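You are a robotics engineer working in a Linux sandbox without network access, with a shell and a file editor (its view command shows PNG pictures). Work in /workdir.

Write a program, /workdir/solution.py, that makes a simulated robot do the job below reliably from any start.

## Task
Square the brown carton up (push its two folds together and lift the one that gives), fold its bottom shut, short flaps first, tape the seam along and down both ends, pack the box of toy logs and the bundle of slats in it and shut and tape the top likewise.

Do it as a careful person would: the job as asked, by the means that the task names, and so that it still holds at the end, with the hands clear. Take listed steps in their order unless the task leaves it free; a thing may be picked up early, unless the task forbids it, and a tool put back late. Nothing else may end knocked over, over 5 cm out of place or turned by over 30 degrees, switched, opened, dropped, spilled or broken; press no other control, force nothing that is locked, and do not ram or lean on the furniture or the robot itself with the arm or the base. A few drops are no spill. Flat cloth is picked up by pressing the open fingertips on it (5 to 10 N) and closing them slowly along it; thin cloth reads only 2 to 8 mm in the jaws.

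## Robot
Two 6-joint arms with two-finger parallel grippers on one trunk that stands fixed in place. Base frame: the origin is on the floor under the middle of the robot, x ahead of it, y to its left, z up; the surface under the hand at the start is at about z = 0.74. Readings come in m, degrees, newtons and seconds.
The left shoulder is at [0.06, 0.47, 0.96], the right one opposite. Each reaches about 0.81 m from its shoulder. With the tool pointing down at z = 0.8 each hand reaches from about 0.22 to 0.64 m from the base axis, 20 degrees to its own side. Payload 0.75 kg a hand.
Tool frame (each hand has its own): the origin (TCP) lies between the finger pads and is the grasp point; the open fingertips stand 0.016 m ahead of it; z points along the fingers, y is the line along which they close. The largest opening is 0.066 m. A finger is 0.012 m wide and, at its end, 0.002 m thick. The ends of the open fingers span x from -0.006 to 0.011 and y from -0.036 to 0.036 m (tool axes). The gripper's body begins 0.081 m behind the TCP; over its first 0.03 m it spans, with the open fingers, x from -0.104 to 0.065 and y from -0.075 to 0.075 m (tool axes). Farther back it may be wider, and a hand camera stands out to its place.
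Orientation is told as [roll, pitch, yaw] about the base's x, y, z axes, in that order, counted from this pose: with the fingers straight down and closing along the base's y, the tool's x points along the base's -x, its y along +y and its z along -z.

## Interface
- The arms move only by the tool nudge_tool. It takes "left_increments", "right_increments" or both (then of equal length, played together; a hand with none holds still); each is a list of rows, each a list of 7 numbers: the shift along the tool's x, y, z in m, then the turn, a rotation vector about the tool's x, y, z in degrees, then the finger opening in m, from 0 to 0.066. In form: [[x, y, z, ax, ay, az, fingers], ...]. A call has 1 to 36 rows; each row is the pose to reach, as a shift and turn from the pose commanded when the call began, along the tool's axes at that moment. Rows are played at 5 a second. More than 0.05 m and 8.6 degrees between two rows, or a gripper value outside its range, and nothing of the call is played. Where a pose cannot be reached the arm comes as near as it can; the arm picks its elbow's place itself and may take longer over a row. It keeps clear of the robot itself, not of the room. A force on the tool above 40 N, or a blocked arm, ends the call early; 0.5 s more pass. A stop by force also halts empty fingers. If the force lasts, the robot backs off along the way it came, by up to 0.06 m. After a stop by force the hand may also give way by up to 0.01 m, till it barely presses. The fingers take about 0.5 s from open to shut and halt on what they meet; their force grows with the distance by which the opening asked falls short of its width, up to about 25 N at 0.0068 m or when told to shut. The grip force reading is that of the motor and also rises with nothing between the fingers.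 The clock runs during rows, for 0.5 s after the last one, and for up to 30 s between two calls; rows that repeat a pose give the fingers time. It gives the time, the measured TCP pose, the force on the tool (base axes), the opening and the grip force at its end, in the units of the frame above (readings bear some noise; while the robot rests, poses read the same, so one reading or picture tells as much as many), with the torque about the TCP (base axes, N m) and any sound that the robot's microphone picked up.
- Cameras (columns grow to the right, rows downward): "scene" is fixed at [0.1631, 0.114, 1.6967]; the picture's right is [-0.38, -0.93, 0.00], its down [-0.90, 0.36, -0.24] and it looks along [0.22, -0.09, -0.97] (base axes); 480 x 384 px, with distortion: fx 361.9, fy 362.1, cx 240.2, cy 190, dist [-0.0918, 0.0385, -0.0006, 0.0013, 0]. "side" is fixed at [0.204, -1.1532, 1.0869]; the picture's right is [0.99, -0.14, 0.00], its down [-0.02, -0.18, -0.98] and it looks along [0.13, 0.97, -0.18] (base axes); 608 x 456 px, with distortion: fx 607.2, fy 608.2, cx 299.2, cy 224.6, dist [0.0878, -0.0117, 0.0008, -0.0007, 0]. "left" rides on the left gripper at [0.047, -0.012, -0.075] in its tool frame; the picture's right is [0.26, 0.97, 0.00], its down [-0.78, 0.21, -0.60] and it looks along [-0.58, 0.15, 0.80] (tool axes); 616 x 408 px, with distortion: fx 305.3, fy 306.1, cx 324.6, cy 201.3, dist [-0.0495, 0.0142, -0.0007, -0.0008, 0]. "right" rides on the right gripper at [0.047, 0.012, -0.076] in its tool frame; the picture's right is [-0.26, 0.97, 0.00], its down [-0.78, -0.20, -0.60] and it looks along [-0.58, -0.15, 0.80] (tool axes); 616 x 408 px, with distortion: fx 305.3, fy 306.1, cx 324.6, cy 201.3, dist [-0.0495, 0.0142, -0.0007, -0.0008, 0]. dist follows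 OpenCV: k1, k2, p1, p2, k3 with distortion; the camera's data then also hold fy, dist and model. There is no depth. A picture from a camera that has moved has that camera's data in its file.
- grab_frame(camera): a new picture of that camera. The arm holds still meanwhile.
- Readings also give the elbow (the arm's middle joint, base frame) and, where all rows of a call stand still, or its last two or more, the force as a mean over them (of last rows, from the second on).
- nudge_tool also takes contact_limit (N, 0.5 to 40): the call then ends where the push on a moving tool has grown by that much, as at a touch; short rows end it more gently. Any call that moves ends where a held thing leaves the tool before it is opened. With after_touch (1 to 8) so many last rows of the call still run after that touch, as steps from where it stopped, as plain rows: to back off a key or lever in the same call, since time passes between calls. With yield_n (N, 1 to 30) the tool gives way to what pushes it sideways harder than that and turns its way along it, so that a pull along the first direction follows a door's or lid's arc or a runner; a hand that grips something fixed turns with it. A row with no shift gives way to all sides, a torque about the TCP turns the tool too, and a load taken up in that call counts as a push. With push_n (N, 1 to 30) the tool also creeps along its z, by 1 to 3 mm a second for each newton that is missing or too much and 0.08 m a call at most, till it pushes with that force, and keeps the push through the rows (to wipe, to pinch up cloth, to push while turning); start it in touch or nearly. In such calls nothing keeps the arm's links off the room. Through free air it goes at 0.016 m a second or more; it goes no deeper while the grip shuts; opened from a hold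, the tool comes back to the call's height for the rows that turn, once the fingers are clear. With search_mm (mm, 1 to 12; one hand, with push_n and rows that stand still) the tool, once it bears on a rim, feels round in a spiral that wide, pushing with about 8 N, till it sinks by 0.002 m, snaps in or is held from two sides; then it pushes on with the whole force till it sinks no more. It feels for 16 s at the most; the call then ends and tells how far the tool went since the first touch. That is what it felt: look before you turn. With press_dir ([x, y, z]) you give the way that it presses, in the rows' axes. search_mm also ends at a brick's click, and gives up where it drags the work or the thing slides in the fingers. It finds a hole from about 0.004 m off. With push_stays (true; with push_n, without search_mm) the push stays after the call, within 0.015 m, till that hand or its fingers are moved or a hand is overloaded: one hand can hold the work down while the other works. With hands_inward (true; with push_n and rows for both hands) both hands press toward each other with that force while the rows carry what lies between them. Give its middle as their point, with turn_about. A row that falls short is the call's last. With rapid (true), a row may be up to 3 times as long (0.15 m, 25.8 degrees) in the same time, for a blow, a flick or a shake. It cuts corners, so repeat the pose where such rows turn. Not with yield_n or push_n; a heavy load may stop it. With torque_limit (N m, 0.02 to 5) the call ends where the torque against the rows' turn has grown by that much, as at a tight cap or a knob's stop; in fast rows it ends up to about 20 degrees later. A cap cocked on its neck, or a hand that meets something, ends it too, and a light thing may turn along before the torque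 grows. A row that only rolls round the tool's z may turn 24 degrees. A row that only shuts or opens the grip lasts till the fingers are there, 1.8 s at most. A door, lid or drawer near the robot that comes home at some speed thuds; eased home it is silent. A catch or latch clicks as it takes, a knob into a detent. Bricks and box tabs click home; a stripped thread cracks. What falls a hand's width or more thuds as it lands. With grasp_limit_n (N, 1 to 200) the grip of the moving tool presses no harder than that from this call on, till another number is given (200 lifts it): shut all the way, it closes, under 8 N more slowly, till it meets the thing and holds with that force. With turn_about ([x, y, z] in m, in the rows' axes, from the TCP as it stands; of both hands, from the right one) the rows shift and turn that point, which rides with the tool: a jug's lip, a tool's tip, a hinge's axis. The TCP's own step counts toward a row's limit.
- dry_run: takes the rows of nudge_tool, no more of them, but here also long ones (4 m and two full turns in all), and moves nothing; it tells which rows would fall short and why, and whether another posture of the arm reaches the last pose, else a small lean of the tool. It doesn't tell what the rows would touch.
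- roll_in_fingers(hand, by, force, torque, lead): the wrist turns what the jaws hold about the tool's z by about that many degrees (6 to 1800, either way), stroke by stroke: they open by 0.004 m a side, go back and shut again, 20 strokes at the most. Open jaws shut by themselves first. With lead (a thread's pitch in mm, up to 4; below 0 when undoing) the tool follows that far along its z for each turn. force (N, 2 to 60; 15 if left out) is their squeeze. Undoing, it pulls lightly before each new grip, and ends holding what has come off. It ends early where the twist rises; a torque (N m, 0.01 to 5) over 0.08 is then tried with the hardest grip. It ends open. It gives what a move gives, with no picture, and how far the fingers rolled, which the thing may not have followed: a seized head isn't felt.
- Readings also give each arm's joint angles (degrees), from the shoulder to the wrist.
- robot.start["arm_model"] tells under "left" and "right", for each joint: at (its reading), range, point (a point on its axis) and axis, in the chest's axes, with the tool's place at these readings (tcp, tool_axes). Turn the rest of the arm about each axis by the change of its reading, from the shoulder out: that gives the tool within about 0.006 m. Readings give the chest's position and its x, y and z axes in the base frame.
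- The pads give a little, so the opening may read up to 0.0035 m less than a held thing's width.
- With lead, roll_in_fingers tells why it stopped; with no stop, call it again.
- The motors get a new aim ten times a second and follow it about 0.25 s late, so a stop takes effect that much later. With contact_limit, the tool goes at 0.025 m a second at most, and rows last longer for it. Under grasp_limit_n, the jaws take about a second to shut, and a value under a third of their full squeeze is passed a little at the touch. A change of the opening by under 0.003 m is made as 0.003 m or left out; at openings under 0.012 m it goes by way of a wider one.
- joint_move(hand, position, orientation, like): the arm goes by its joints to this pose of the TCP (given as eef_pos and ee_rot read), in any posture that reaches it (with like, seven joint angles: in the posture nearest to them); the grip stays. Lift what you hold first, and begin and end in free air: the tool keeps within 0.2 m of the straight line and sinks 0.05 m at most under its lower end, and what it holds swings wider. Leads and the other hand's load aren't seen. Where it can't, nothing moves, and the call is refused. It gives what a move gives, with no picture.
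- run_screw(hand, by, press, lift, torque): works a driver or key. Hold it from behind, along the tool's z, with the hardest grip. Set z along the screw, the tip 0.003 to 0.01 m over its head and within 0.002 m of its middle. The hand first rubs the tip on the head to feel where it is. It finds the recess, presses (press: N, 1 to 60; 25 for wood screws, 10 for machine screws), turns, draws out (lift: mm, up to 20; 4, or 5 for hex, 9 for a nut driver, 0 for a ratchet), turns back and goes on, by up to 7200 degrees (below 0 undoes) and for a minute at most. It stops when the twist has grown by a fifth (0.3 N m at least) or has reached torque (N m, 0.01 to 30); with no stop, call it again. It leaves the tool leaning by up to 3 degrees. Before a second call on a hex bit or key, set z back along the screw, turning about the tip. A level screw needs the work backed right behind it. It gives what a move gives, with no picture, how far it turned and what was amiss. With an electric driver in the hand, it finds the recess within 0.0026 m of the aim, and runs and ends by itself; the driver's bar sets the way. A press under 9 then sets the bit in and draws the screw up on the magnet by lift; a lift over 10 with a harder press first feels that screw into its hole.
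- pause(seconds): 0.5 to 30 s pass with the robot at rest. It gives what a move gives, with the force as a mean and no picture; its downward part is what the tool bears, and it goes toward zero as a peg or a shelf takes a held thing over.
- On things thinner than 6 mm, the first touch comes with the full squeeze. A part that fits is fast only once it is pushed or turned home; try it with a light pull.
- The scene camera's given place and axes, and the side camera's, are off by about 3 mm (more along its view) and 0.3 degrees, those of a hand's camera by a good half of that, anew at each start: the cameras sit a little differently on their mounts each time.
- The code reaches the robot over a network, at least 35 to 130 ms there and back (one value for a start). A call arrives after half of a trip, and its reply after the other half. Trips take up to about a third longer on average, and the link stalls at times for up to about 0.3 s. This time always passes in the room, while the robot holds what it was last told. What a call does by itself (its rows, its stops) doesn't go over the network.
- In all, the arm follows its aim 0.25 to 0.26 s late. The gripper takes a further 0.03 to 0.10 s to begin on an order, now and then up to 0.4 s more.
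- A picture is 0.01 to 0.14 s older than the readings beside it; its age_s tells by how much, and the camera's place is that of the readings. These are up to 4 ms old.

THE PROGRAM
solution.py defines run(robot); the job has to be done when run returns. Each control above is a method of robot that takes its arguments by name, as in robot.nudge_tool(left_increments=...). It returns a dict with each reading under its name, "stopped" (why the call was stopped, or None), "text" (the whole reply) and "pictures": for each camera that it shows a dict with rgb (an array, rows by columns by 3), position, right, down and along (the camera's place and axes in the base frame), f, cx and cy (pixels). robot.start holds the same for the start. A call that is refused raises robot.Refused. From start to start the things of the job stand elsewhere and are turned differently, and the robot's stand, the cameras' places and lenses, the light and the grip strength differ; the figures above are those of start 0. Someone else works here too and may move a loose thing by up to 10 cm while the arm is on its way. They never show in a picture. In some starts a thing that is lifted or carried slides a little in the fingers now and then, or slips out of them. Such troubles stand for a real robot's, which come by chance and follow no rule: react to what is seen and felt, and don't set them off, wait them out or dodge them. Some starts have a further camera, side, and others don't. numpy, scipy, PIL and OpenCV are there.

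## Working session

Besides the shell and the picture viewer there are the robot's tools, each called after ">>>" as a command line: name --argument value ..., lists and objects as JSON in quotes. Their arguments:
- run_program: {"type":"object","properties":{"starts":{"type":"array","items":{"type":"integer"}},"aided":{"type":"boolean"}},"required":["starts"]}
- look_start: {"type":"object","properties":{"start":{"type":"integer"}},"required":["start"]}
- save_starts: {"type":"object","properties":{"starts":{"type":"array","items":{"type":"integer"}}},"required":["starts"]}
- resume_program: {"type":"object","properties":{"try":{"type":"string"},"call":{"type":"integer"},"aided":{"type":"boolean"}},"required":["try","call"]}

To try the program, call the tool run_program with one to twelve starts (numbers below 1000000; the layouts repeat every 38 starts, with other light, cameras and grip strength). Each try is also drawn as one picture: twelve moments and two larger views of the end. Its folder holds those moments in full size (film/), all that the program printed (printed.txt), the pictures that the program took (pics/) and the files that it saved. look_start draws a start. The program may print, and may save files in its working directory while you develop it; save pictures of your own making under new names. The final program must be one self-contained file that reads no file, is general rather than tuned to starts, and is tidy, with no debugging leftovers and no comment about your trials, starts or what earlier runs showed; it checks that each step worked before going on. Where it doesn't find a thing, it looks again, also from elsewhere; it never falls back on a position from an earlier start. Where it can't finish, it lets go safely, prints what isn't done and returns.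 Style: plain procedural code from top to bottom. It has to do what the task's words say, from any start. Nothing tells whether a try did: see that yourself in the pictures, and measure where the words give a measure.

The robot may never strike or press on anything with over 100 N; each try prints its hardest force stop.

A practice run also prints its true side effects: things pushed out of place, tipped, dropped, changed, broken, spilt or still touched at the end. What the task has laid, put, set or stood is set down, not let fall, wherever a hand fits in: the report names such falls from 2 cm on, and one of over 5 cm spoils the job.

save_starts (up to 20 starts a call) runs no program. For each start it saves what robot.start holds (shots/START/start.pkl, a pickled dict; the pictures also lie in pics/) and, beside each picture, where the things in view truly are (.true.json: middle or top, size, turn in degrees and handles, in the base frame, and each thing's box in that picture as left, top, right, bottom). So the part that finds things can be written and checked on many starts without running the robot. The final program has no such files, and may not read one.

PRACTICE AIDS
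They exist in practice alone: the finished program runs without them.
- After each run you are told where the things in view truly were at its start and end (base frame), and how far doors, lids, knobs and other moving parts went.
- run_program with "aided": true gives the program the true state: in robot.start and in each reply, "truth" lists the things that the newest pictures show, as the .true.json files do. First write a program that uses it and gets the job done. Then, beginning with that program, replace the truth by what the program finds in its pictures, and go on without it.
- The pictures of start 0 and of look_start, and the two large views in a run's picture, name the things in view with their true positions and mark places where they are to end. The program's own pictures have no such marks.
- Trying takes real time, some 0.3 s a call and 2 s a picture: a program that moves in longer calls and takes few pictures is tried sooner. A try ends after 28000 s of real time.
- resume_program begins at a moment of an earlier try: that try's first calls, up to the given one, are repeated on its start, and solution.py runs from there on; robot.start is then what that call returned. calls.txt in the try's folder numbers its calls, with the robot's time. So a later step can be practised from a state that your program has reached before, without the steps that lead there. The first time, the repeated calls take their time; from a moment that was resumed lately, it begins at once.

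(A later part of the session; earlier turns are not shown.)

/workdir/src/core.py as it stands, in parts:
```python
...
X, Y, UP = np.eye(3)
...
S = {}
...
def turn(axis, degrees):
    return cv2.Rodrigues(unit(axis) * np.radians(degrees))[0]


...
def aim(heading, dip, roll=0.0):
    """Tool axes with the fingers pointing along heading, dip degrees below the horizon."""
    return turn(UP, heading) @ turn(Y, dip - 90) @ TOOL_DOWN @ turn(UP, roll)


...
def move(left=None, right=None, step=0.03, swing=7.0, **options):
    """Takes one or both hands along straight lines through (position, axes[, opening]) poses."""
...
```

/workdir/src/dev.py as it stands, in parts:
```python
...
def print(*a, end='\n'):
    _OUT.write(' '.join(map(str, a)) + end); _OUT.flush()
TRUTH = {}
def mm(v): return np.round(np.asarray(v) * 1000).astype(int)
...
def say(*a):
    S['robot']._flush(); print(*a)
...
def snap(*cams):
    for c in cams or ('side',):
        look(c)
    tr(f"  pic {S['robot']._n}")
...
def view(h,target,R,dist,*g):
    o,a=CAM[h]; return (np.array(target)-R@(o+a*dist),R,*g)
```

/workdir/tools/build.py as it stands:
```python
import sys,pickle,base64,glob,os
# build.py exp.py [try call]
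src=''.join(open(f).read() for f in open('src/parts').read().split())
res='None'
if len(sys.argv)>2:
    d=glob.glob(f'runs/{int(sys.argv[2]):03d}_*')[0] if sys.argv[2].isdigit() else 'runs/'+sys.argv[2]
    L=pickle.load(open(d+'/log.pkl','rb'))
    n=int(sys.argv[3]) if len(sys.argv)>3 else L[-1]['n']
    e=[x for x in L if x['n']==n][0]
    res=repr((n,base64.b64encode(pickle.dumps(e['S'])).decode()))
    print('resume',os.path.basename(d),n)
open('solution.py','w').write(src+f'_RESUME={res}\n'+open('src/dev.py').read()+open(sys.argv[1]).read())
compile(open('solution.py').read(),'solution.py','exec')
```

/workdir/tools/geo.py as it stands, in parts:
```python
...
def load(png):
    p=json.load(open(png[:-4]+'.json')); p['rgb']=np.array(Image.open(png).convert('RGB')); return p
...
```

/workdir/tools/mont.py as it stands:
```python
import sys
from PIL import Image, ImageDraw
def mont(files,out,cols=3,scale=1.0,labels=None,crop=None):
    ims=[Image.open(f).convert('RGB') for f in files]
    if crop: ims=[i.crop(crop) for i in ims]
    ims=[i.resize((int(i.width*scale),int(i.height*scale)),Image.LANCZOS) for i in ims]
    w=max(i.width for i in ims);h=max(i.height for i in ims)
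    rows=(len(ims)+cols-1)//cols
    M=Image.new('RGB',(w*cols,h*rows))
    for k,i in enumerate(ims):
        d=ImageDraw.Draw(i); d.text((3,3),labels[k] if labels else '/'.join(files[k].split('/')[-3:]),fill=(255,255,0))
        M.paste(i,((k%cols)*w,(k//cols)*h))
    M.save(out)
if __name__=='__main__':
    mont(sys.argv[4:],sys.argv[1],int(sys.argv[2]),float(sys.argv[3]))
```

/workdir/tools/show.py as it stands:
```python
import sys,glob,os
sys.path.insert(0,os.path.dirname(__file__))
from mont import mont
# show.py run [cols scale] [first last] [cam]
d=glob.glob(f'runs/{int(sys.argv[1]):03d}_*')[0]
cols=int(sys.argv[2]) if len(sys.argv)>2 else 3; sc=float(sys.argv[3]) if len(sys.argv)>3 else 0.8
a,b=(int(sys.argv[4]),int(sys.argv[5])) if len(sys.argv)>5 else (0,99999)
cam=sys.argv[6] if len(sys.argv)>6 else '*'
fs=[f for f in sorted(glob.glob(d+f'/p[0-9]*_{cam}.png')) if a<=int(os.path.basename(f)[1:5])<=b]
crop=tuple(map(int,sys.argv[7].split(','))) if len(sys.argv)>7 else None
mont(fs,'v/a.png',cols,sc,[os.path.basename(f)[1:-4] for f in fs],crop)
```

View /workdir/v/a.png

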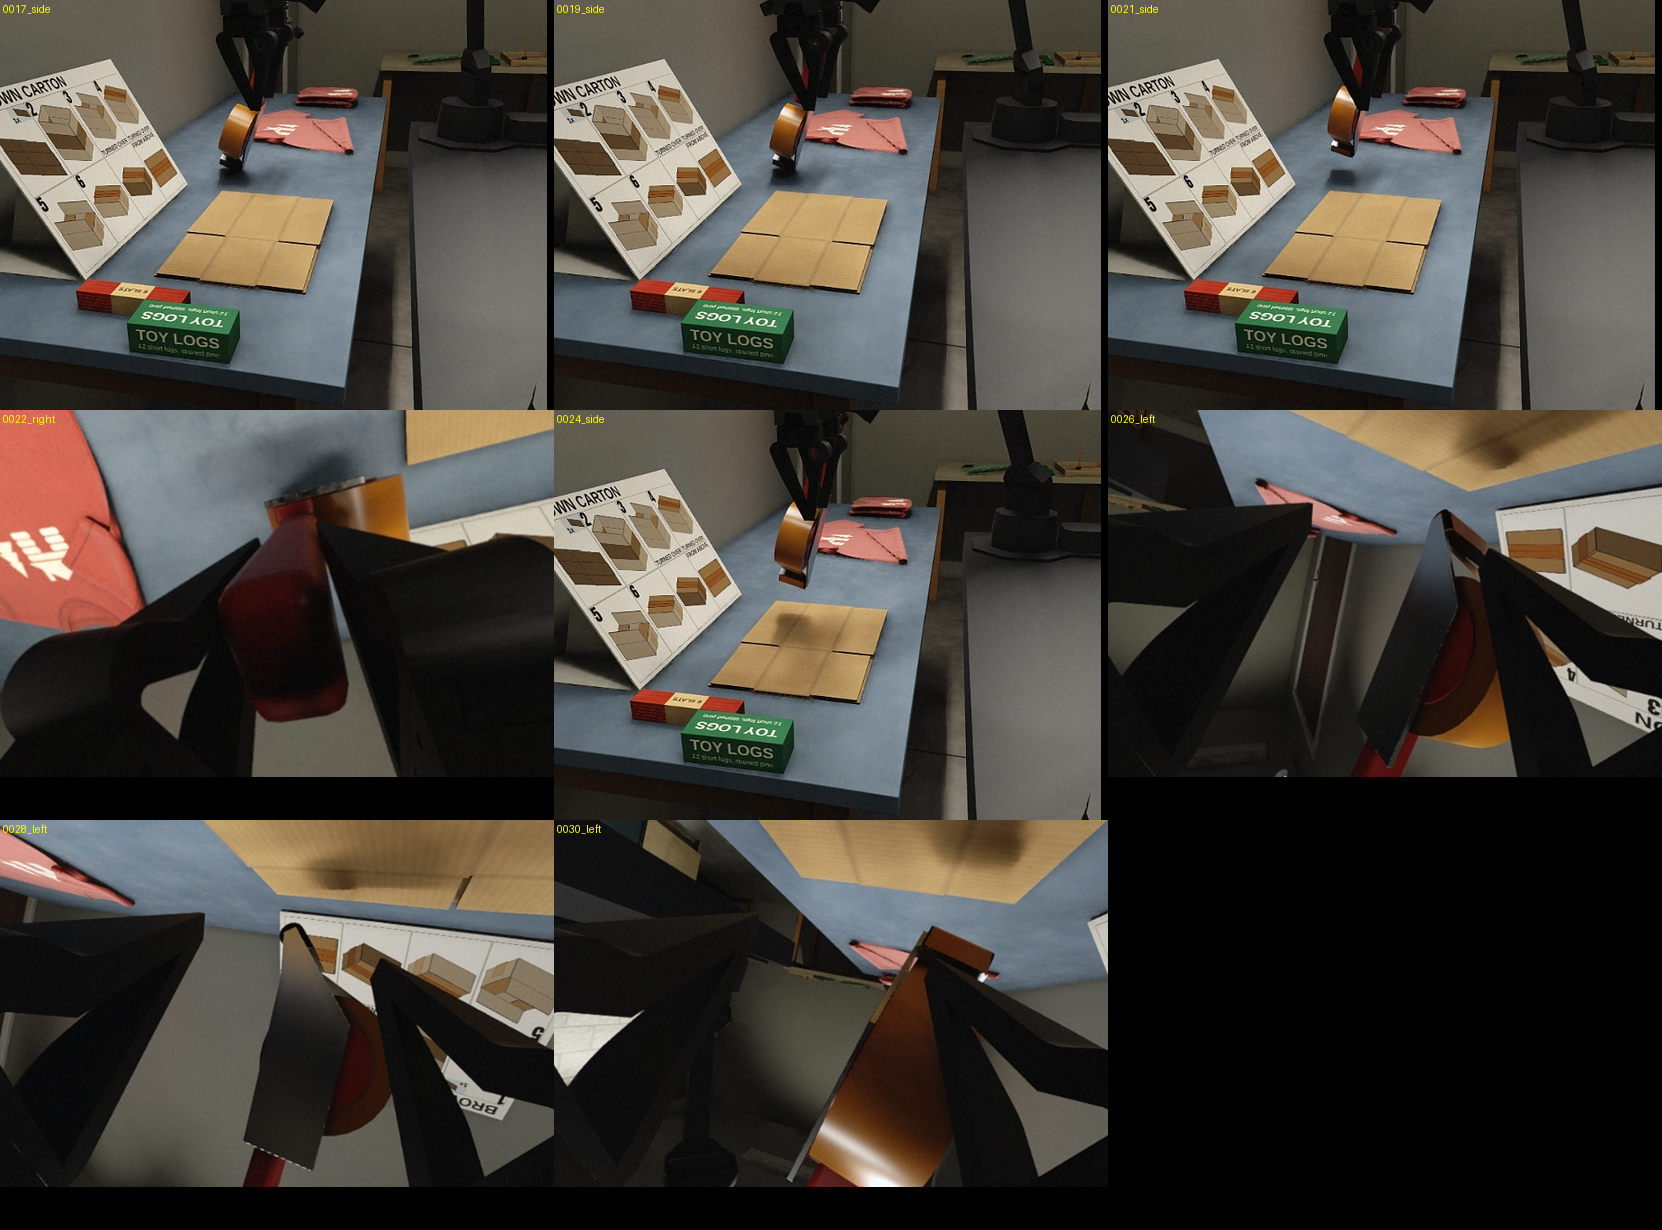

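```bash
cd /workdir; cat > exp/e14.py <<'E'
def experiment():
    move(left=(np.array([0.42,0.03,0.87]),aim(-90,35)))
    for yaw in (90,50,10,-40):
        R=aim(yaw,90)@turn(Y,-16); p=np.array([0.42,-0.14,1.07])
        move(right=(p,R),step=0.02,swing=4)
        nose=p-UP*0.215+turn(UP,yaw)@np.array([0,-0.02,0])
        move(left=view('left',nose,aim(-90,38),0.17)); snap('left')
E
python3 tools/build.py exp/e14.py 18 30; python3 tools/fake.py | tail -4
```

```text
resume 018_start2 30
fake time 19 ok
left [  37.   33.   69.   63.   34. -114.] [ 49.  49.  95.  78.  41. -89.]
right [ 36.  14.  50. -12.  79. -51.] [ 48.  28.  70.  17. 102.  87.]
```

>>> resume_program --try "018_start2" --call 30 --aided true

```text
start 2: the program ran to its end; ended at 52 s after 13 calls; force stops 0; side effects: tape gun is still touched; picture: runs/019_start2/film.png
truly, at the start (base frame, m): brown carton middle [0.437, -0.01, 0.742], turned -90.0 degrees; box of toy logs middle [0.446, 0.238, 0.761], turned 2.0 degrees; brown carton inside top [0.397, -0.01, 0.813], turned -90.0 degrees; bundle of slats middle [0.542, 0.18, 0.755], turned 0.0 degrees; brown carton front bottom flap middle [0.356, -0.01, 0.742], turned to 0.0 degrees (shut 90.0, open 0.0); brown carton left bottom flap middle [0.36, 0.025, 0.748], turned to 0.0 degrees (shut 90.0, open 0.0); brown carton back bottom flap middle [0.356, -0.15, 0.751], turned to 0.0 degrees (shut 90.0, open 0.0); brown carton left wall middle [0.437, 0.025, 0.748], turned to 2.0 degrees (shut 90.0, open 0.0); brown carton back wall middle [0.437, -0.15, 0.751], turned to 178.0 degrees (shut 90.0, open 0.0); brown carton left top flap middle [0.514, 0.025, 0.748], turned to 0.0 degrees (shut 90.0, open 0.0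); brown carton front top flap middle [0.518, -0.01, 0.742], turned to 0.0 degrees (shut 90.0, open 0.0); brown carton back top flap middle [0.518, -0.15, 0.751], turned to 0.0 degrees (shut 90.0, open 0.0); red tape gun middle [0.456, -0.364, 0.769], turned 0.0 degrees; carton leaflet middle [0.741, -0.08, 0.873], turned -90.0 degrees
truly, at the end (base frame, m): brown carton middle [0.437, -0.01, 0.742], turned -90.0 degrees; box of toy logs middle [0.446, 0.238, 0.761], turned 2.0 degrees; brown carton inside top [0.397, -0.01, 0.813], turned -90.0 degrees; bundle of slats middle [0.542, 0.18, 0.755], turned 0.0 degrees; red tape gun middle [0.449, -0.141, 0.957], turned -48.0 degrees; brown carton back bottom flap middle [0.356, -0.15, 0.751], turned to 0.0 degrees (shut 90.0, open 0.0); brown carton back wall middle [0.437, -0.15, 0.751], turned to 178.0 degrees (shut 90.0, open 0.0); brown carton front bottom flap middle [0.356, -0.01, 0.742], turned to 0.0 degrees (shut 90.0, open 0.0); brown carton left bottom flap middle [0.36, 0.025, 0.748], turned to 0.0 degrees (shut 90.0, open 0.0); brown carton left wall middle [0.437, 0.025, 0.748], turned to 2.0 degrees (shut 90.0, open 0.0); brown carton back top flap middle [0.518, -0.15, 0.751], turned to 0.0 degrees (shut 90.0, open 0.0); brown carton front top flap middle [0.518, -0.01, 0.742], turned to 0.0 degrees (shut 90.0, open 0.0); brown carton left top flap middle [0.514, 0.025, 0.748], turned to 0.0 degrees (shut 90.0, open 0.0); carton leaflet middle [0.741, -0.08, 0.873], turned -90.0 degrees
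truly, parts that move: brown carton front bottom flap turns from 90 (shut) to 0 (open) degrees: 0 at the start, 0 to 0 on the way, 0 at the end; brown carton left bottom flap turns from 90 (shut) to 0 (open) degrees: 0 at the start, 0 to 0 on the way, 0 at the end; brown carton back bottom flap turns from 90 (shut) to 0 (open) degrees: 0 at the start, 0 to 0 on the way, 0 at the end; brown carton left wall turns from 90 (shut) to 0 (open) degrees: 2 at the start, 2 to 2 on the way, 2 at the end; brown carton back wall turns from 90 (shut) to 0 (open) degrees: 178 at the start, 178 to 178 on the way, 178 at the end; brown carton left top flap turns from 90 (shut) to 0 (open) degrees: 0 at the start, 0 to 0 on the way, 0 at the end; brown carton front top flap turns from 90 (shut) to 0 (open) degrees: 0 at the start, 0 to 0 on the way, 0 at the end; brown carton back top flap turns from 90 (shut) to 0 (open) degrees: 0 at the start, 0 to 0 on the way, 0 at the end
```

```bash
cd /workdir; cat runs/019*/log.txt | sed 's/Bb=.*| pe gun/gun/' | tail -32; python3 - <<'E'
import cv2,glob,numpy as np
ims=[cv2.resize(cv2.rotate((255*(cv2.imread(f)[60:330,200:440]/255.)**0.55).astype(np.uint8),cv2.ROTATE_180),None,fx=2.4,fy=2.4,interpolation=cv2.INTER_CUBIC) for f in sorted(glob.glob('runs/019*/p0*left.png'))]
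cv2.imwrite('v/a.png',np.vstack([np.hstack(ims[:2]),np.hstack(ims[2:])]))
E
```

```text
#31 t34 | l [421 29 869] e[1 -1 -1] a0.3 F[8 -6 -4] w66.1
#32 t39 | r [421 -141 1063] e[1 -1 -7] a1.1 F[-7 -4 -8] w21.8
#33 t41 | l [426 -59 852] e[-1 1 0] a0.2 F[-8 10 2] w66.1
  pic 34 gun [0.404, -0.103, 0.958] y91.0 t76 
#35 t43 | r [421 -140 1061] e[1 0 -9] a1.3 F[9 7 -2] w21.8
#36 t44 | l [424 -71 852] e[2 2 0] a0.3 F[-8 10 3] w66.1
  pic 37 gun [0.426, -0.105, 0.952] y45.0 t81 
#38 t47 | r [419 -139 1065] e[-1 1 -5] a0.7 F[-10 -10 -10] w21.8
#39 t48 | l [412 -78 849] e[2 2 -3] a0.8 F[11 -10 -6] w66.1
  pic 40 gun [0.443, -0.115, 0.956] y2.0 t81 
#41 t51 | r [418 -139 1065] e[-2 1 -5] a1.0 F[-11 -12 -12] w21.8
#42 t52 | l [394 -77 852] e[0 -1 0] a0.2 F[9 -9 -5] w66.1
  pic 43 gun [0.449, -0.141, 0.957] y-48.0 t80 
```

View /workdir/v/a.png

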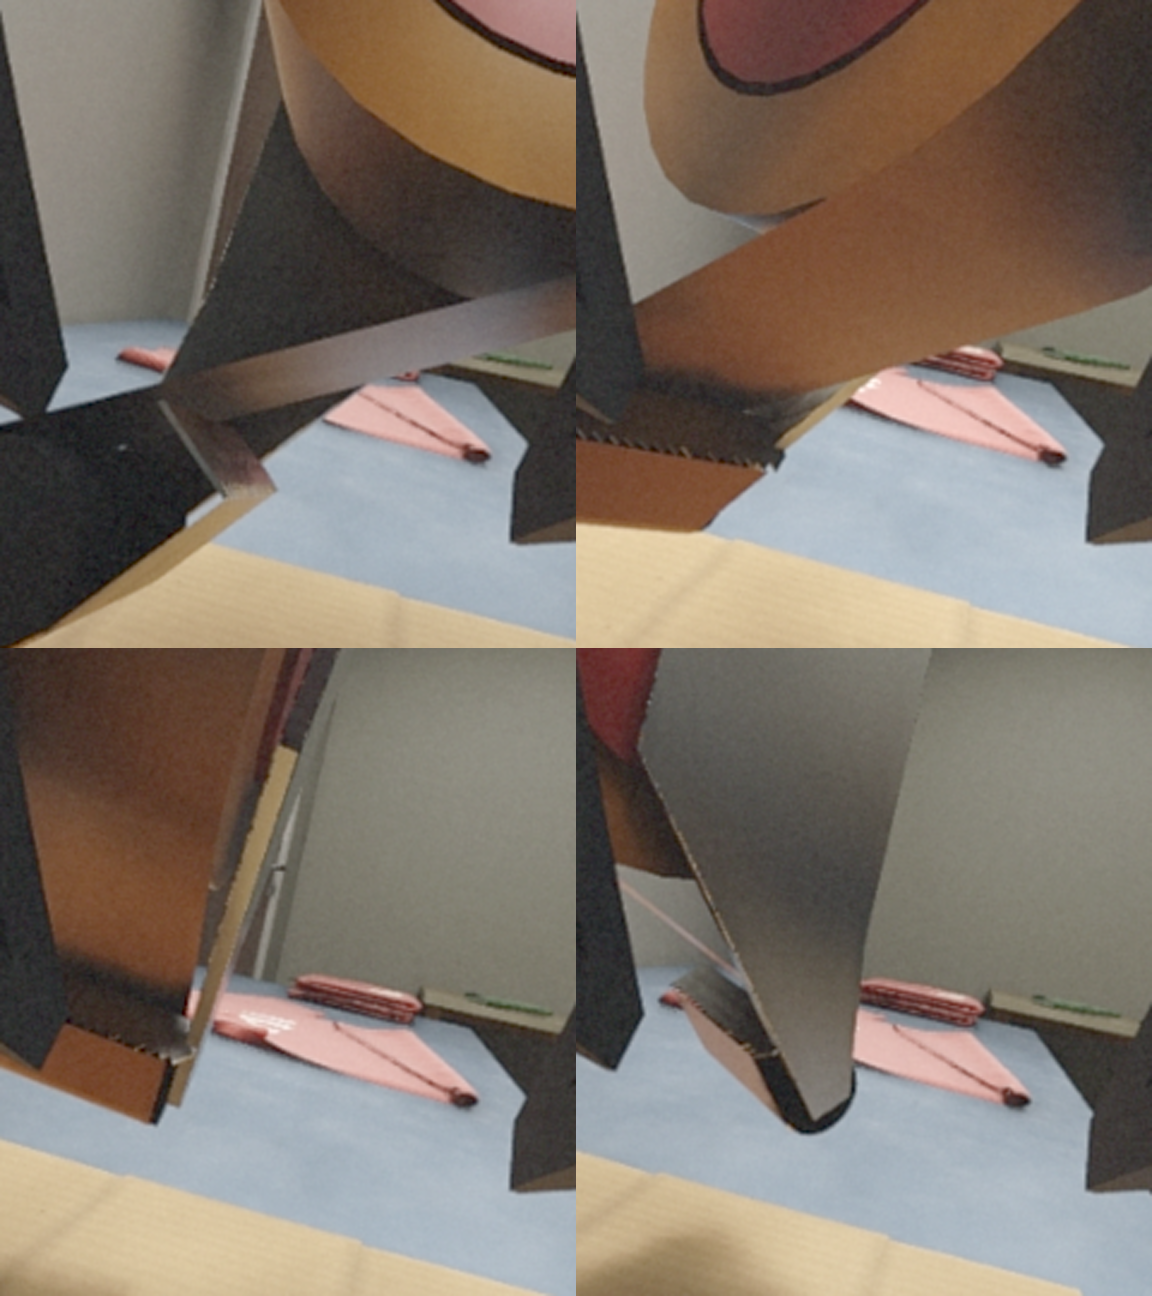

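```bash
cd /workdir; cat >> src/dev.py <<'E'
def gun_in_hand():
    t=TRUTH['red tape gun']; p,R=S['at']['right']
    hd=R.T@(np.array(t['handles'][0])-p); d=R.T@(np.array(t['centre'])-np.array(t['handles'][0]))
    pitch=np.degrees(np.arctan2(-d[0],d[2])); yaw=np.degrees(np.arctan2(d[1],np.hypot(d[0],d[2])))-10.8
    G=turn(Y,-pitch)@turn(X,-yaw)@np.array([[0,0,-1.],[0,1,0],[1,0,0]])
    say('   gun: handle',mm(hd),'pitch %.1f yaw %.1f'%(pitch,yaw),'roller',mm(p+R@(hd+G@ROLLER)))
    return hd,G
ROLLER=np.array([0.2325,-0.0345,0])
def gunpose(roller,lean,hd,G,travel=-90):
    Gw=turn(UP,travel+90)@turn(X,lean)@np.array([[0,0,1.],[0,1,0],[-1,0,0]])
    R=Gw@G.T
    return (np.array(roller)-R@(hd+G@ROLLER),R)
E
cat > exp/e15.py <<'E'
def experiment():
    move(left=[(np.array([0.42,0.1,0.87]),aim(-90,50)),(np.array([0.437,0.05,0.80]),aim(-60,70))],right=(np.array([0.42,-0.2,1.07]),aim(0,95)),swing=4)
    snap('side'); hd,G=gun_in_hand()
    for lean in (0,20,45,65,20):
        move(right=gunpose([0.437,-0.1,0.80],lean,hd,G),swing=4,step=0.02); snap('side'); hd,G=gun_in_hand()
    move(left=(np.array([0.437,0.05,0.755]),None),step=0.005)
    for y,z in ((-0.08,0.775),(-0.08,0.763),(-0.08,0.757),(-0.10,0.757),(-0.13,0.757),(-0.17,0.757),(-0.2,0.757),(-0.21,0.78)):
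        move(right=gunpose([0.437,y,z],20,hd,G),swing=4,step=0.005); snap('side'); gun_in_hand()
    snap('left','scene')
E
python3 tools/build.py exp/e15.py 19 43
```

```text
resume 019_start2 43
```

>>> resume_program --try "019_start2" --call 43 --aided true

```text
start 2: the program ran to its end; ended at 84 s after 31 calls; force stops 1, the hardest at 40 N; side effects: order carton left is still touched; tape gun is still touched; picture: runs/020_start2/film.png
truly, at the start (base frame, m): brown carton middle [0.437, -0.01, 0.742], turned -90.0 degrees; box of toy logs middle [0.446, 0.238, 0.761], turned 2.0 degrees; brown carton inside top [0.397, -0.01, 0.813], turned -90.0 degrees; bundle of slats middle [0.542, 0.18, 0.755], turned 0.0 degrees; brown carton front bottom flap middle [0.356, -0.01, 0.742], turned to 0.0 degrees (shut 90.0, open 0.0); brown carton left bottom flap middle [0.36, 0.025, 0.748], turned to 0.0 degrees (shut 90.0, open 0.0); brown carton back bottom flap middle [0.356, -0.15, 0.751], turned to 0.0 degrees (shut 90.0, open 0.0); brown carton left wall middle [0.437, 0.025, 0.748], turned to 2.0 degrees (shut 90.0, open 0.0); brown carton back wall middle [0.437, -0.15, 0.751], turned to 178.0 degrees (shut 90.0, open 0.0); brown carton left top flap middle [0.514, 0.025, 0.748], turned to 0.0 degrees (shut 90.0, open 0.0); brown carton front top flap middle [0.518, -0.01, 0.742], turned to 0.0 degrees (shut 90.0, open 0.0); brown carton back top flap middle [0.518, -0.15, 0.751], turned to 0.0 degrees (shut 90.0, open 0.0); red tape gun middle [0.456, -0.364, 0.769], turned 0.0 degrees; carton leaflet middle [0.741, -0.08, 0.873], turned -90.0 degrees
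truly, at the end (base frame, m): brown carton middle [0.442, -0.015, 0.742], turned -90.0 degrees; box of toy logs middle [0.446, 0.238, 0.761], turned 2.0 degrees; brown carton inside top [0.403, -0.015, 0.813], turned -90.0 degrees; bundle of slats middle [0.542, 0.18, 0.755], turned 0.0 degrees; brown carton left wall middle [0.443, 0.02, 0.748], turned to 2.0 degrees (shut 90.0, open 0.0); brown carton left top flap middle [0.52, 0.019, 0.748], turned to 0.0 degrees (shut 90.0, open 0.0); brown carton left bottom flap middle [0.365, 0.02, 0.748], turned to 0.0 degrees (shut 90.0, open 0.0); brown carton front top flap middle [0.524, -0.016, 0.742], turned to 0.1 degrees (shut 90.0, open 0.0); brown carton front bottom flap middle [0.361, -0.015, 0.742], turned to 0.1 degrees (shut 90.0, open 0.0); red tape gun middle [0.438, -0.207, 0.928], turned 88.0 degrees; brown carton back wall middle [0.441, -0.155, 0.751], turned to 178.0 degrees (shut 90.0, open 0.0); brown carton back top flap middle [0.523, -0.156, 0.751], turned to 0.0 degrees (shut 90.0, open 0.0); brown carton back bottom flap middle [0.36, -0.155, 0.75], turned to 0.0 degrees (shut 90.0, open 0.0); carton leaflet middle [0.741, -0.08, 0.873], turned -90.0 degrees
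truly, parts that move: brown carton front bottom flap turns from 90 (shut) to 0 (open) degrees: 0 at the start, 0 to 0.1 on the way, 0.1 at the end; brown carton left bottom flap turns from 90 (shut) to 0 (open) degrees: 0 at the start, 0 to 0 on the way, 0 at the end; brown carton back bottom flap turns from 90 (shut) to 0 (open) degrees: 0 at the start, 0 to 0 on the way, 0 at the end; brown carton left wall turns from 90 (shut) to 0 (open) degrees: 2 at the start, 2 to 2 on the way, 2 at the end; brown carton back wall turns from 90 (shut) to 0 (open) degrees: 178 at the start, 178 to 178 on the way, 178 at the end; brown carton left top flap turns from 90 (shut) to 0 (open) degrees: 0 at the start, 0 to 0 on the way, 0 at the end; brown carton front top flap turns from 90 (shut) to 0 (open) degrees: 0 at the start, 0 to 0.2 on the way, 0.1 at the end; brown carton back top flap turns from 90 (shut) to 0 (open) degrees: 0 at the start, 0 to 0 on the way, 0 at the end
```

```bash
cd /workdir; cat runs/020*/log.txt | grep -v '  pic' | tail -42; python3 tools/show.py 20 4 0.65 50 99
```

```text
#44 t56 | l [436 50 800] e[-1 0 0] a0.2 F[-8 8 1] w66.1 | r [421 -200 1066] e[1 0 -4] a0.7 F[-9 -6 -8] w21.8
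   gun: handle [-7  4 18] pitch -6.4 yaw -0.7 roller [ 379 -235  820]
#46 t59 | r [432 -76 1044] e[4 -6 -6] a1.9 F[-13 -18 -11] w22.1
   gun: handle [-7  5 19] pitch -7.9 yaw -3.4 roller [ 432 -123  797]
#48 t60 | r [431 -80 1018] e[0 0 0] a0.1 F[-13 -13 -6] w22.0 stopped in row 3 (right hand): the force on the tool passed its limit at 40 N (the readings are from after the stop); the commanded pose is now the measured one
   gun: handle [-7  5 19] pitch -7.2 yaw -2.5 roller [ 428 -114  767]
#50 t63 | r [427 -255 994] e[0 1 -3] a0.6 F[10 3 -5] w22.0
   gun: handle [-7  3 22] pitch -7.5 yaw -2.9 roller [ 435 -101  791]
#52 t65 | r [426 -314 934] e[-1 3 -1] a0.5 F[2 0 0] w22.0
   gun: handle [-7  2 22] pitch -7.9 yaw -3.2 roller [434 -99 797]
#54 t68 | r [426 -157 1048] e[-1 0 -1] a0.2 F[-9 -7 -9] w22.0
   gun: handle [-7  4 21] pitch -8.0 yaw -3.8 roller [ 436 -101  800]
#56 t70 | l [439 47 767] e[2 -3 12] a0.9 F[-9 11 11] w66.1
#57 t72 | r [432 -145 1025] e[5 -7 3] a1.2 F[-1 -7 3] w22.1
   gun: handle [-7  4 21] pitch -7.7 yaw -4.2 roller [446 -91 777]
#59 t74 | r [432 -142 1013] e[5 -4 3] a0.9 F[6 -3 14] w22.3
   gun: handle [-7  4 20] pitch -7.7 yaw -5.0 roller [446 -89 766]
#61 t75 | r [433 -141 1013] e[7 -3 9] a1.3 F[6 -3 15] w22.3
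   gun: handle [-6  3 20] pitch -8.1 yaw -5.4 roller [447 -89 766]
#63 t76 | r [428 -155 1010] e[1 3 6] a1.1 F[11 7 3] w22.0
   gun: handle [-6  4 20] pitch -6.3 yaw -2.8 roller [447 -90 765]
#65 t78 | r [427 -186 1009] e[0 2 5] a1.0 F[10 6 0] w21.8
   gun: handle [-6  4 21] pitch -6.7 yaw -2.1 roller [ 443 -117  765]
#67 t80 | r [427 -225 1008] e[0 4 5] a0.9 F[10 6 1] w21.8
   gun: handle [-7  4 20] pitch -6.7 yaw -2.0 roller [ 444 -156  765]
#69 t82 | r [428 -255 1008] e[1 3 4] a0.8 F[10 5 2] w21.8
   gun: handle [-7  5 20] pitch -6.6 yaw -1.9 roller [ 444 -186  765]
#71 t84 | r [427 -269 1023] e[0 0 -4] a0.7 F[0  1 -10] w21.8
   gun: handle [-6  5 19] pitch -6.5 yaw -1.9 roller [ 440 -204  779]
```

View /workdir/v/a.png

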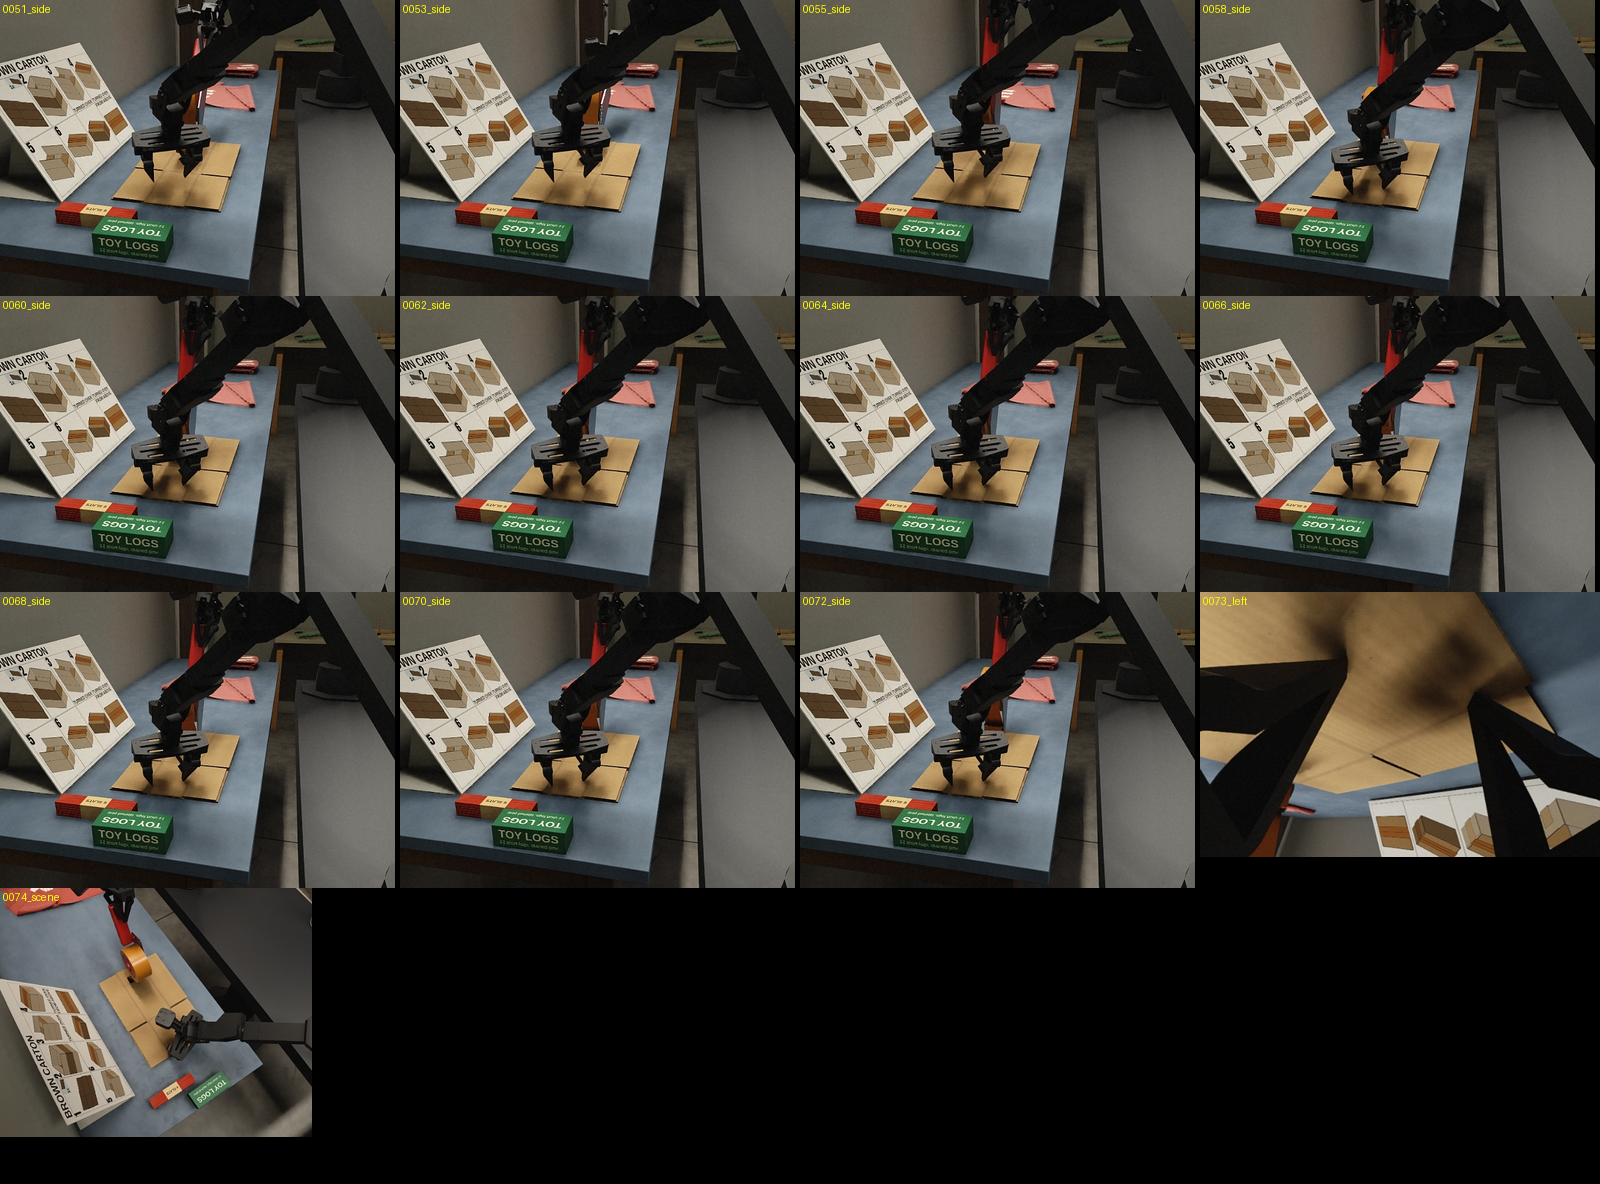

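```bash
cd /workdir; python3 - <<'E'
import cv2,glob,numpy as np
a=cv2.resize(cv2.imread('runs/020_start2/p0074_scene.png')[20:260,130:330],None,fx=3,fy=3,interpolation=cv2.INTER_CUBIC)
b=cv2.resize(cv2.imread('runs/020_start2/p0073_left.png')[168:408,0:330],None,fx=3,fy=3,interpolation=cv2.INTER_CUBIC)
cv2.imwrite('v/a.png',np.hstack([a,cv2.rotate(b,cv2.ROTATE_180)]))
E
python3 - <<'E'
import pickle
L=pickle.load(open('/workdir/runs/020_start2/log.pkl','rb'))
print(set(k for e in L for k in e['reply']))
print(set(t['name'] for e in L for t in e['reply'].get('truth',[])))
print([t for t in L[-1]['reply']['truth'] if 'gun' in t['name']])
E
ls v pics tools
```

```text
{'right_elbow', 'stopped', 'right_eef_pos', 'chest axes', 'right_ft_force', 'right_gripper_width', "left joints allow a turn about the tool's z of", 'text', 'left_eef_pos', 'left_ft_force', 'left_moment', "right joints allow a turn about the tool's z of", 'left_ee_rot', 'taken', 'right_grasp_force', 'truth', 'left_grasp_force', 'right_joint angles', 'chest position', 'stopped in row 3 (right hand)', 'time_s', 'stops so far', 'right_moment', 'left_gripper_width', 'left_elbow', 'left_joint angles', 'right_ee_rot'}
{'brown carton left bottom flap', 'brown carton back bottom flap', 'bundle of slats', 'brown carton left top flap', 'brown carton left wall', 'brown carton front top flap', 'brown carton back wall', 'brown carton back top flap', 'brown carton front bottom flap', 'brown carton inside', 'carton leaflet', 'box of toy logs', 'red tape gun', 'brown carton'}
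[{'name': 'red tape gun', 'centre': [0.438, -0.207, 0.928], 'size': [0.307, 0.125, 0.058], 'yaw': 88.0, 'tilt': 89, 'foot_top_z': [0.762, 1.094], 'handles': [[0.436, -0.258, 1.008]]}]
pics:

tools:
build.py
cal.pkl
fake.py
geo.py
kin.py
leaf.py
leaf2.py
leaf3.py
leafref.png
mont.py
o1.py
servo.py
servo2.py
servo3.py
servo4.py
show.py
tab.py

v:
a.png
b.png
c.png
o0.png
o1.png
```

View /workdir/v/a.png

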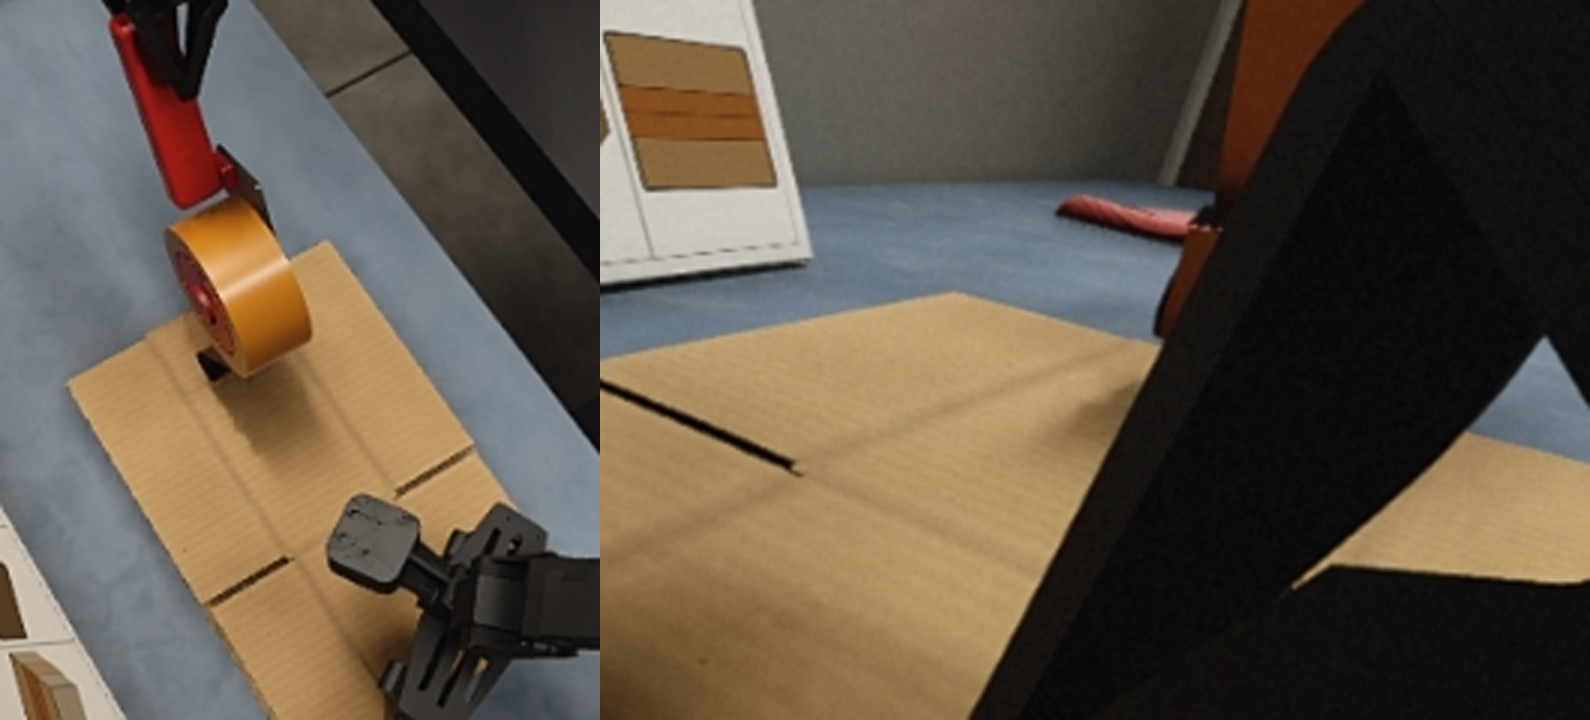

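```bash
cd /workdir; cat > exp/e16.py <<'E'
def experiment():
    snap('side'); hd,G=gun_in_hand()
    move(left=[(np.array([0.42,0.1,0.87]),aim(-60,70)),(np.array([0.30,0.05,0.84]),aim(-45,55))],right=gunpose([0.44,-0.2,0.80],20,hd,G),swing=4)
    for lean,y0 in ((-28,-0.2),(45,-0.08),(5,-0.14)):
        move(right=gunpose([0.44,y0,0.79],lean,hd,G),swing=4,step=0.02); snap('side'); hd,G=gun_in_hand()
        for y,z in ((0,0.75),(0,0.75),(-0.015,0.75),(-0.04,0.75),(-0.04,0.79)):
            move(right=gunpose([0.44,y0+y,z],lean,hd,G),swing=4,step=0.003)
            if y==-0.04: snap('left'); snap('side'); gun_in_hand()
E
python3 tools/build.py exp/e16.py 20 74
```

```text
resume 020_start2 74
```

>>> resume_program --try "020_start2" --call 74 --aided true

```text
start 2: the program ran to its end; ended at 87 s after 2 calls; force stops 1, the hardest at 40 N; side effects: tape gun is still touched; picture: runs/021_start2/film.png
truly, at the start (base frame, m): brown carton middle [0.437, -0.01, 0.742], turned -90.0 degrees; box of toy logs middle [0.446, 0.238, 0.761], turned 2.0 degrees; brown carton inside top [0.397, -0.01, 0.813], turned -90.0 degrees; bundle of slats middle [0.542, 0.18, 0.755], turned 0.0 degrees; brown carton front bottom flap middle [0.356, -0.01, 0.742], turned to 0.0 degrees (shut 90.0, open 0.0); brown carton left bottom flap middle [0.36, 0.025, 0.748], turned to 0.0 degrees (shut 90.0, open 0.0); brown carton back bottom flap middle [0.356, -0.15, 0.751], turned to 0.0 degrees (shut 90.0, open 0.0); brown carton left wall middle [0.437, 0.025, 0.748], turned to 2.0 degrees (shut 90.0, open 0.0); brown carton back wall middle [0.437, -0.15, 0.751], turned to 178.0 degrees (shut 90.0, open 0.0); brown carton left top flap middle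 [0.514, 0.025, 0.748], turned to 0.0 degrees (shut 90.0, open 0.0); brown carton front top flap middle [0.518, -0.01, 0.742], turned to 0.0 degrees (shut 90.0, open 0.0); brown carton back top flap middle [0.518, -0.15, 0.751], turned to 0.0 degrees (shut 90.0, open 0.0); red tape gun middle [0.456, -0.364, 0.769], turned 0.0 degrees; carton leaflet middle [0.741, -0.08, 0.873], turned -90.0 degrees
truly, at the end (base frame, m): brown carton middle [0.438, -0.01, 0.742], turned -90.0 degrees; box of toy logs middle [0.446, 0.238, 0.761], turned 2.0 degrees; brown carton inside top [0.399, -0.01, 0.813], turned -90.0 degrees; bundle of slats middle [0.542, 0.18, 0.755], turned 0.0 degrees; brown carton left bottom flap middle [0.361, 0.025, 0.748], turned to 0.0 degrees (shut 90.0, open 0.0); brown carton front bottom flap middle [0.357, -0.01, 0.742], turned to 0.1 degrees (shut 90.0, open 0.0); red tape gun middle [0.441, -0.197, 0.948], turned 91.0 degrees; brown carton left wall middle [0.438, 0.025, 0.748], turned to 2.0 degrees (shut 90.0, open 0.0); brown carton back bottom flap middle [0.357, -0.15, 0.751], turned to 0.0 degrees (shut 90.0, open 0.0); brown carton left top flap middle [0.516, 0.025, 0.748], turned to 0.0 degrees (shut 90.0, open 0.0); brown carton front top flap middle [0.52, -0.01, 0.742], turned to 0.1 degrees (shut 90.0, open 0.0); brown carton back wall middle [0.438, -0.15, 0.751], turned to 178.0 degrees (shut 90.0, open 0.0); brown carton back top flap middle [0.52, -0.15, 0.751], turned to 0.0 degrees (shut 90.0, open 0.0); carton leaflet middle [0.741, -0.08, 0.873], turned -90.0 degrees
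truly, parts that move: brown carton front bottom flap turns from 90 (shut) to 0 (open) degrees: 0 at the start, 0 to 0.1 on the way, 0.1 at the end; brown carton left bottom flap turns from 90 (shut) to 0 (open) degrees: 0 at the start, 0 to 0 on the way, 0 at the end; brown carton back bottom flap turns from 90 (shut) to 0 (open) degrees: 0 at the start, 0 to 0 on the way, 0 at the end; brown carton left wall turns from 90 (shut) to 0 (open) degrees: 2 at the start, 2 to 2 on the way, 2 at the end; brown carton back wall turns from 90 (shut) to 0 (open) degrees: 178 at the start, 178 to 178 on the way, 178 at the end; brown carton left top flap turns from 90 (shut) to 0 (open) degrees: 0 at the start, 0 to 0 on the way, 0 at the end; brown carton front top flap turns from 90 (shut) to 0 (open) degrees: 0 at the start, 0 to 0.2 on the way, 0.1 at the end; brown carton back top flap turns from 90 (shut) to 0 (open) degrees: 0 at the start, 0 to 0 on the way, 0 at the end
```

```bash
cd /workdir; cat runs/021*/log.txt | grep -v '  pic' | tail -32; python3 tools/show.py 21 3 0.8 0 999 left
```

```text
   gun: handle [-7  4 18] pitch -6.5 yaw -1.9 roller [ 440 -205  780]
#76 t87 | l [302 50 844] e[2 0 4] a0.7 F[-1 -1 2] w66.1 | r [432 -257 1045] e[0 0 1] a0.3 F[-8 -4 -9] w21.8
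Traceback (most recent call last):
  File "solution.py", line 289, in run
    experiment()
    ~~~~~~~~~~^^
  File "solution.py", line 322, in experiment
    move(right=gunpose([0.44,y0,0.79],lean,hd,G),swing=4,step=0.02); snap('side'); hd,G=gun_in_hand()
    ~~~~^^^^^^^^^^^^^^^^^^^^^^^^^^^^^^^^^^^^^^^^^^^^^^^^^^^^^^^^^^^
  File "solution.py", line 191, in move
    return play({h: plan_rows(h, poses[h]) for h in paths}, **options)
                    ~~~~~~~~~^^^^^^^^^^^^^
  File "solution.py", line 145, in plan_rows
    raise Unfinished(f"the {h} hand can't reach {np.round(p, 3)} {new}")
<run_path>.Unfinished: the right hand can't reach [ 0.431 -0.09   1.004] None
Traceback (most recent call last):
  File "/workdir/tools/show.py", line 11, in <module>
    mont(fs,'v/a.png',cols,sc,[os.path.basename(f)[1:-4] for f in fs],crop)
    ~~~~^^^^^^^^^^^^^^^^^^^^^^^^^^^^^^^^^^^^^^^^^^^^^^^^^^^^^^^^^^^^^^^^^^^
  File "/workdir/tools/mont.py", line 7, in mont
    w=max(i.width for i in ims);h=max(i.height for i in ims)
ValueError: max() iterable argument is empty
```

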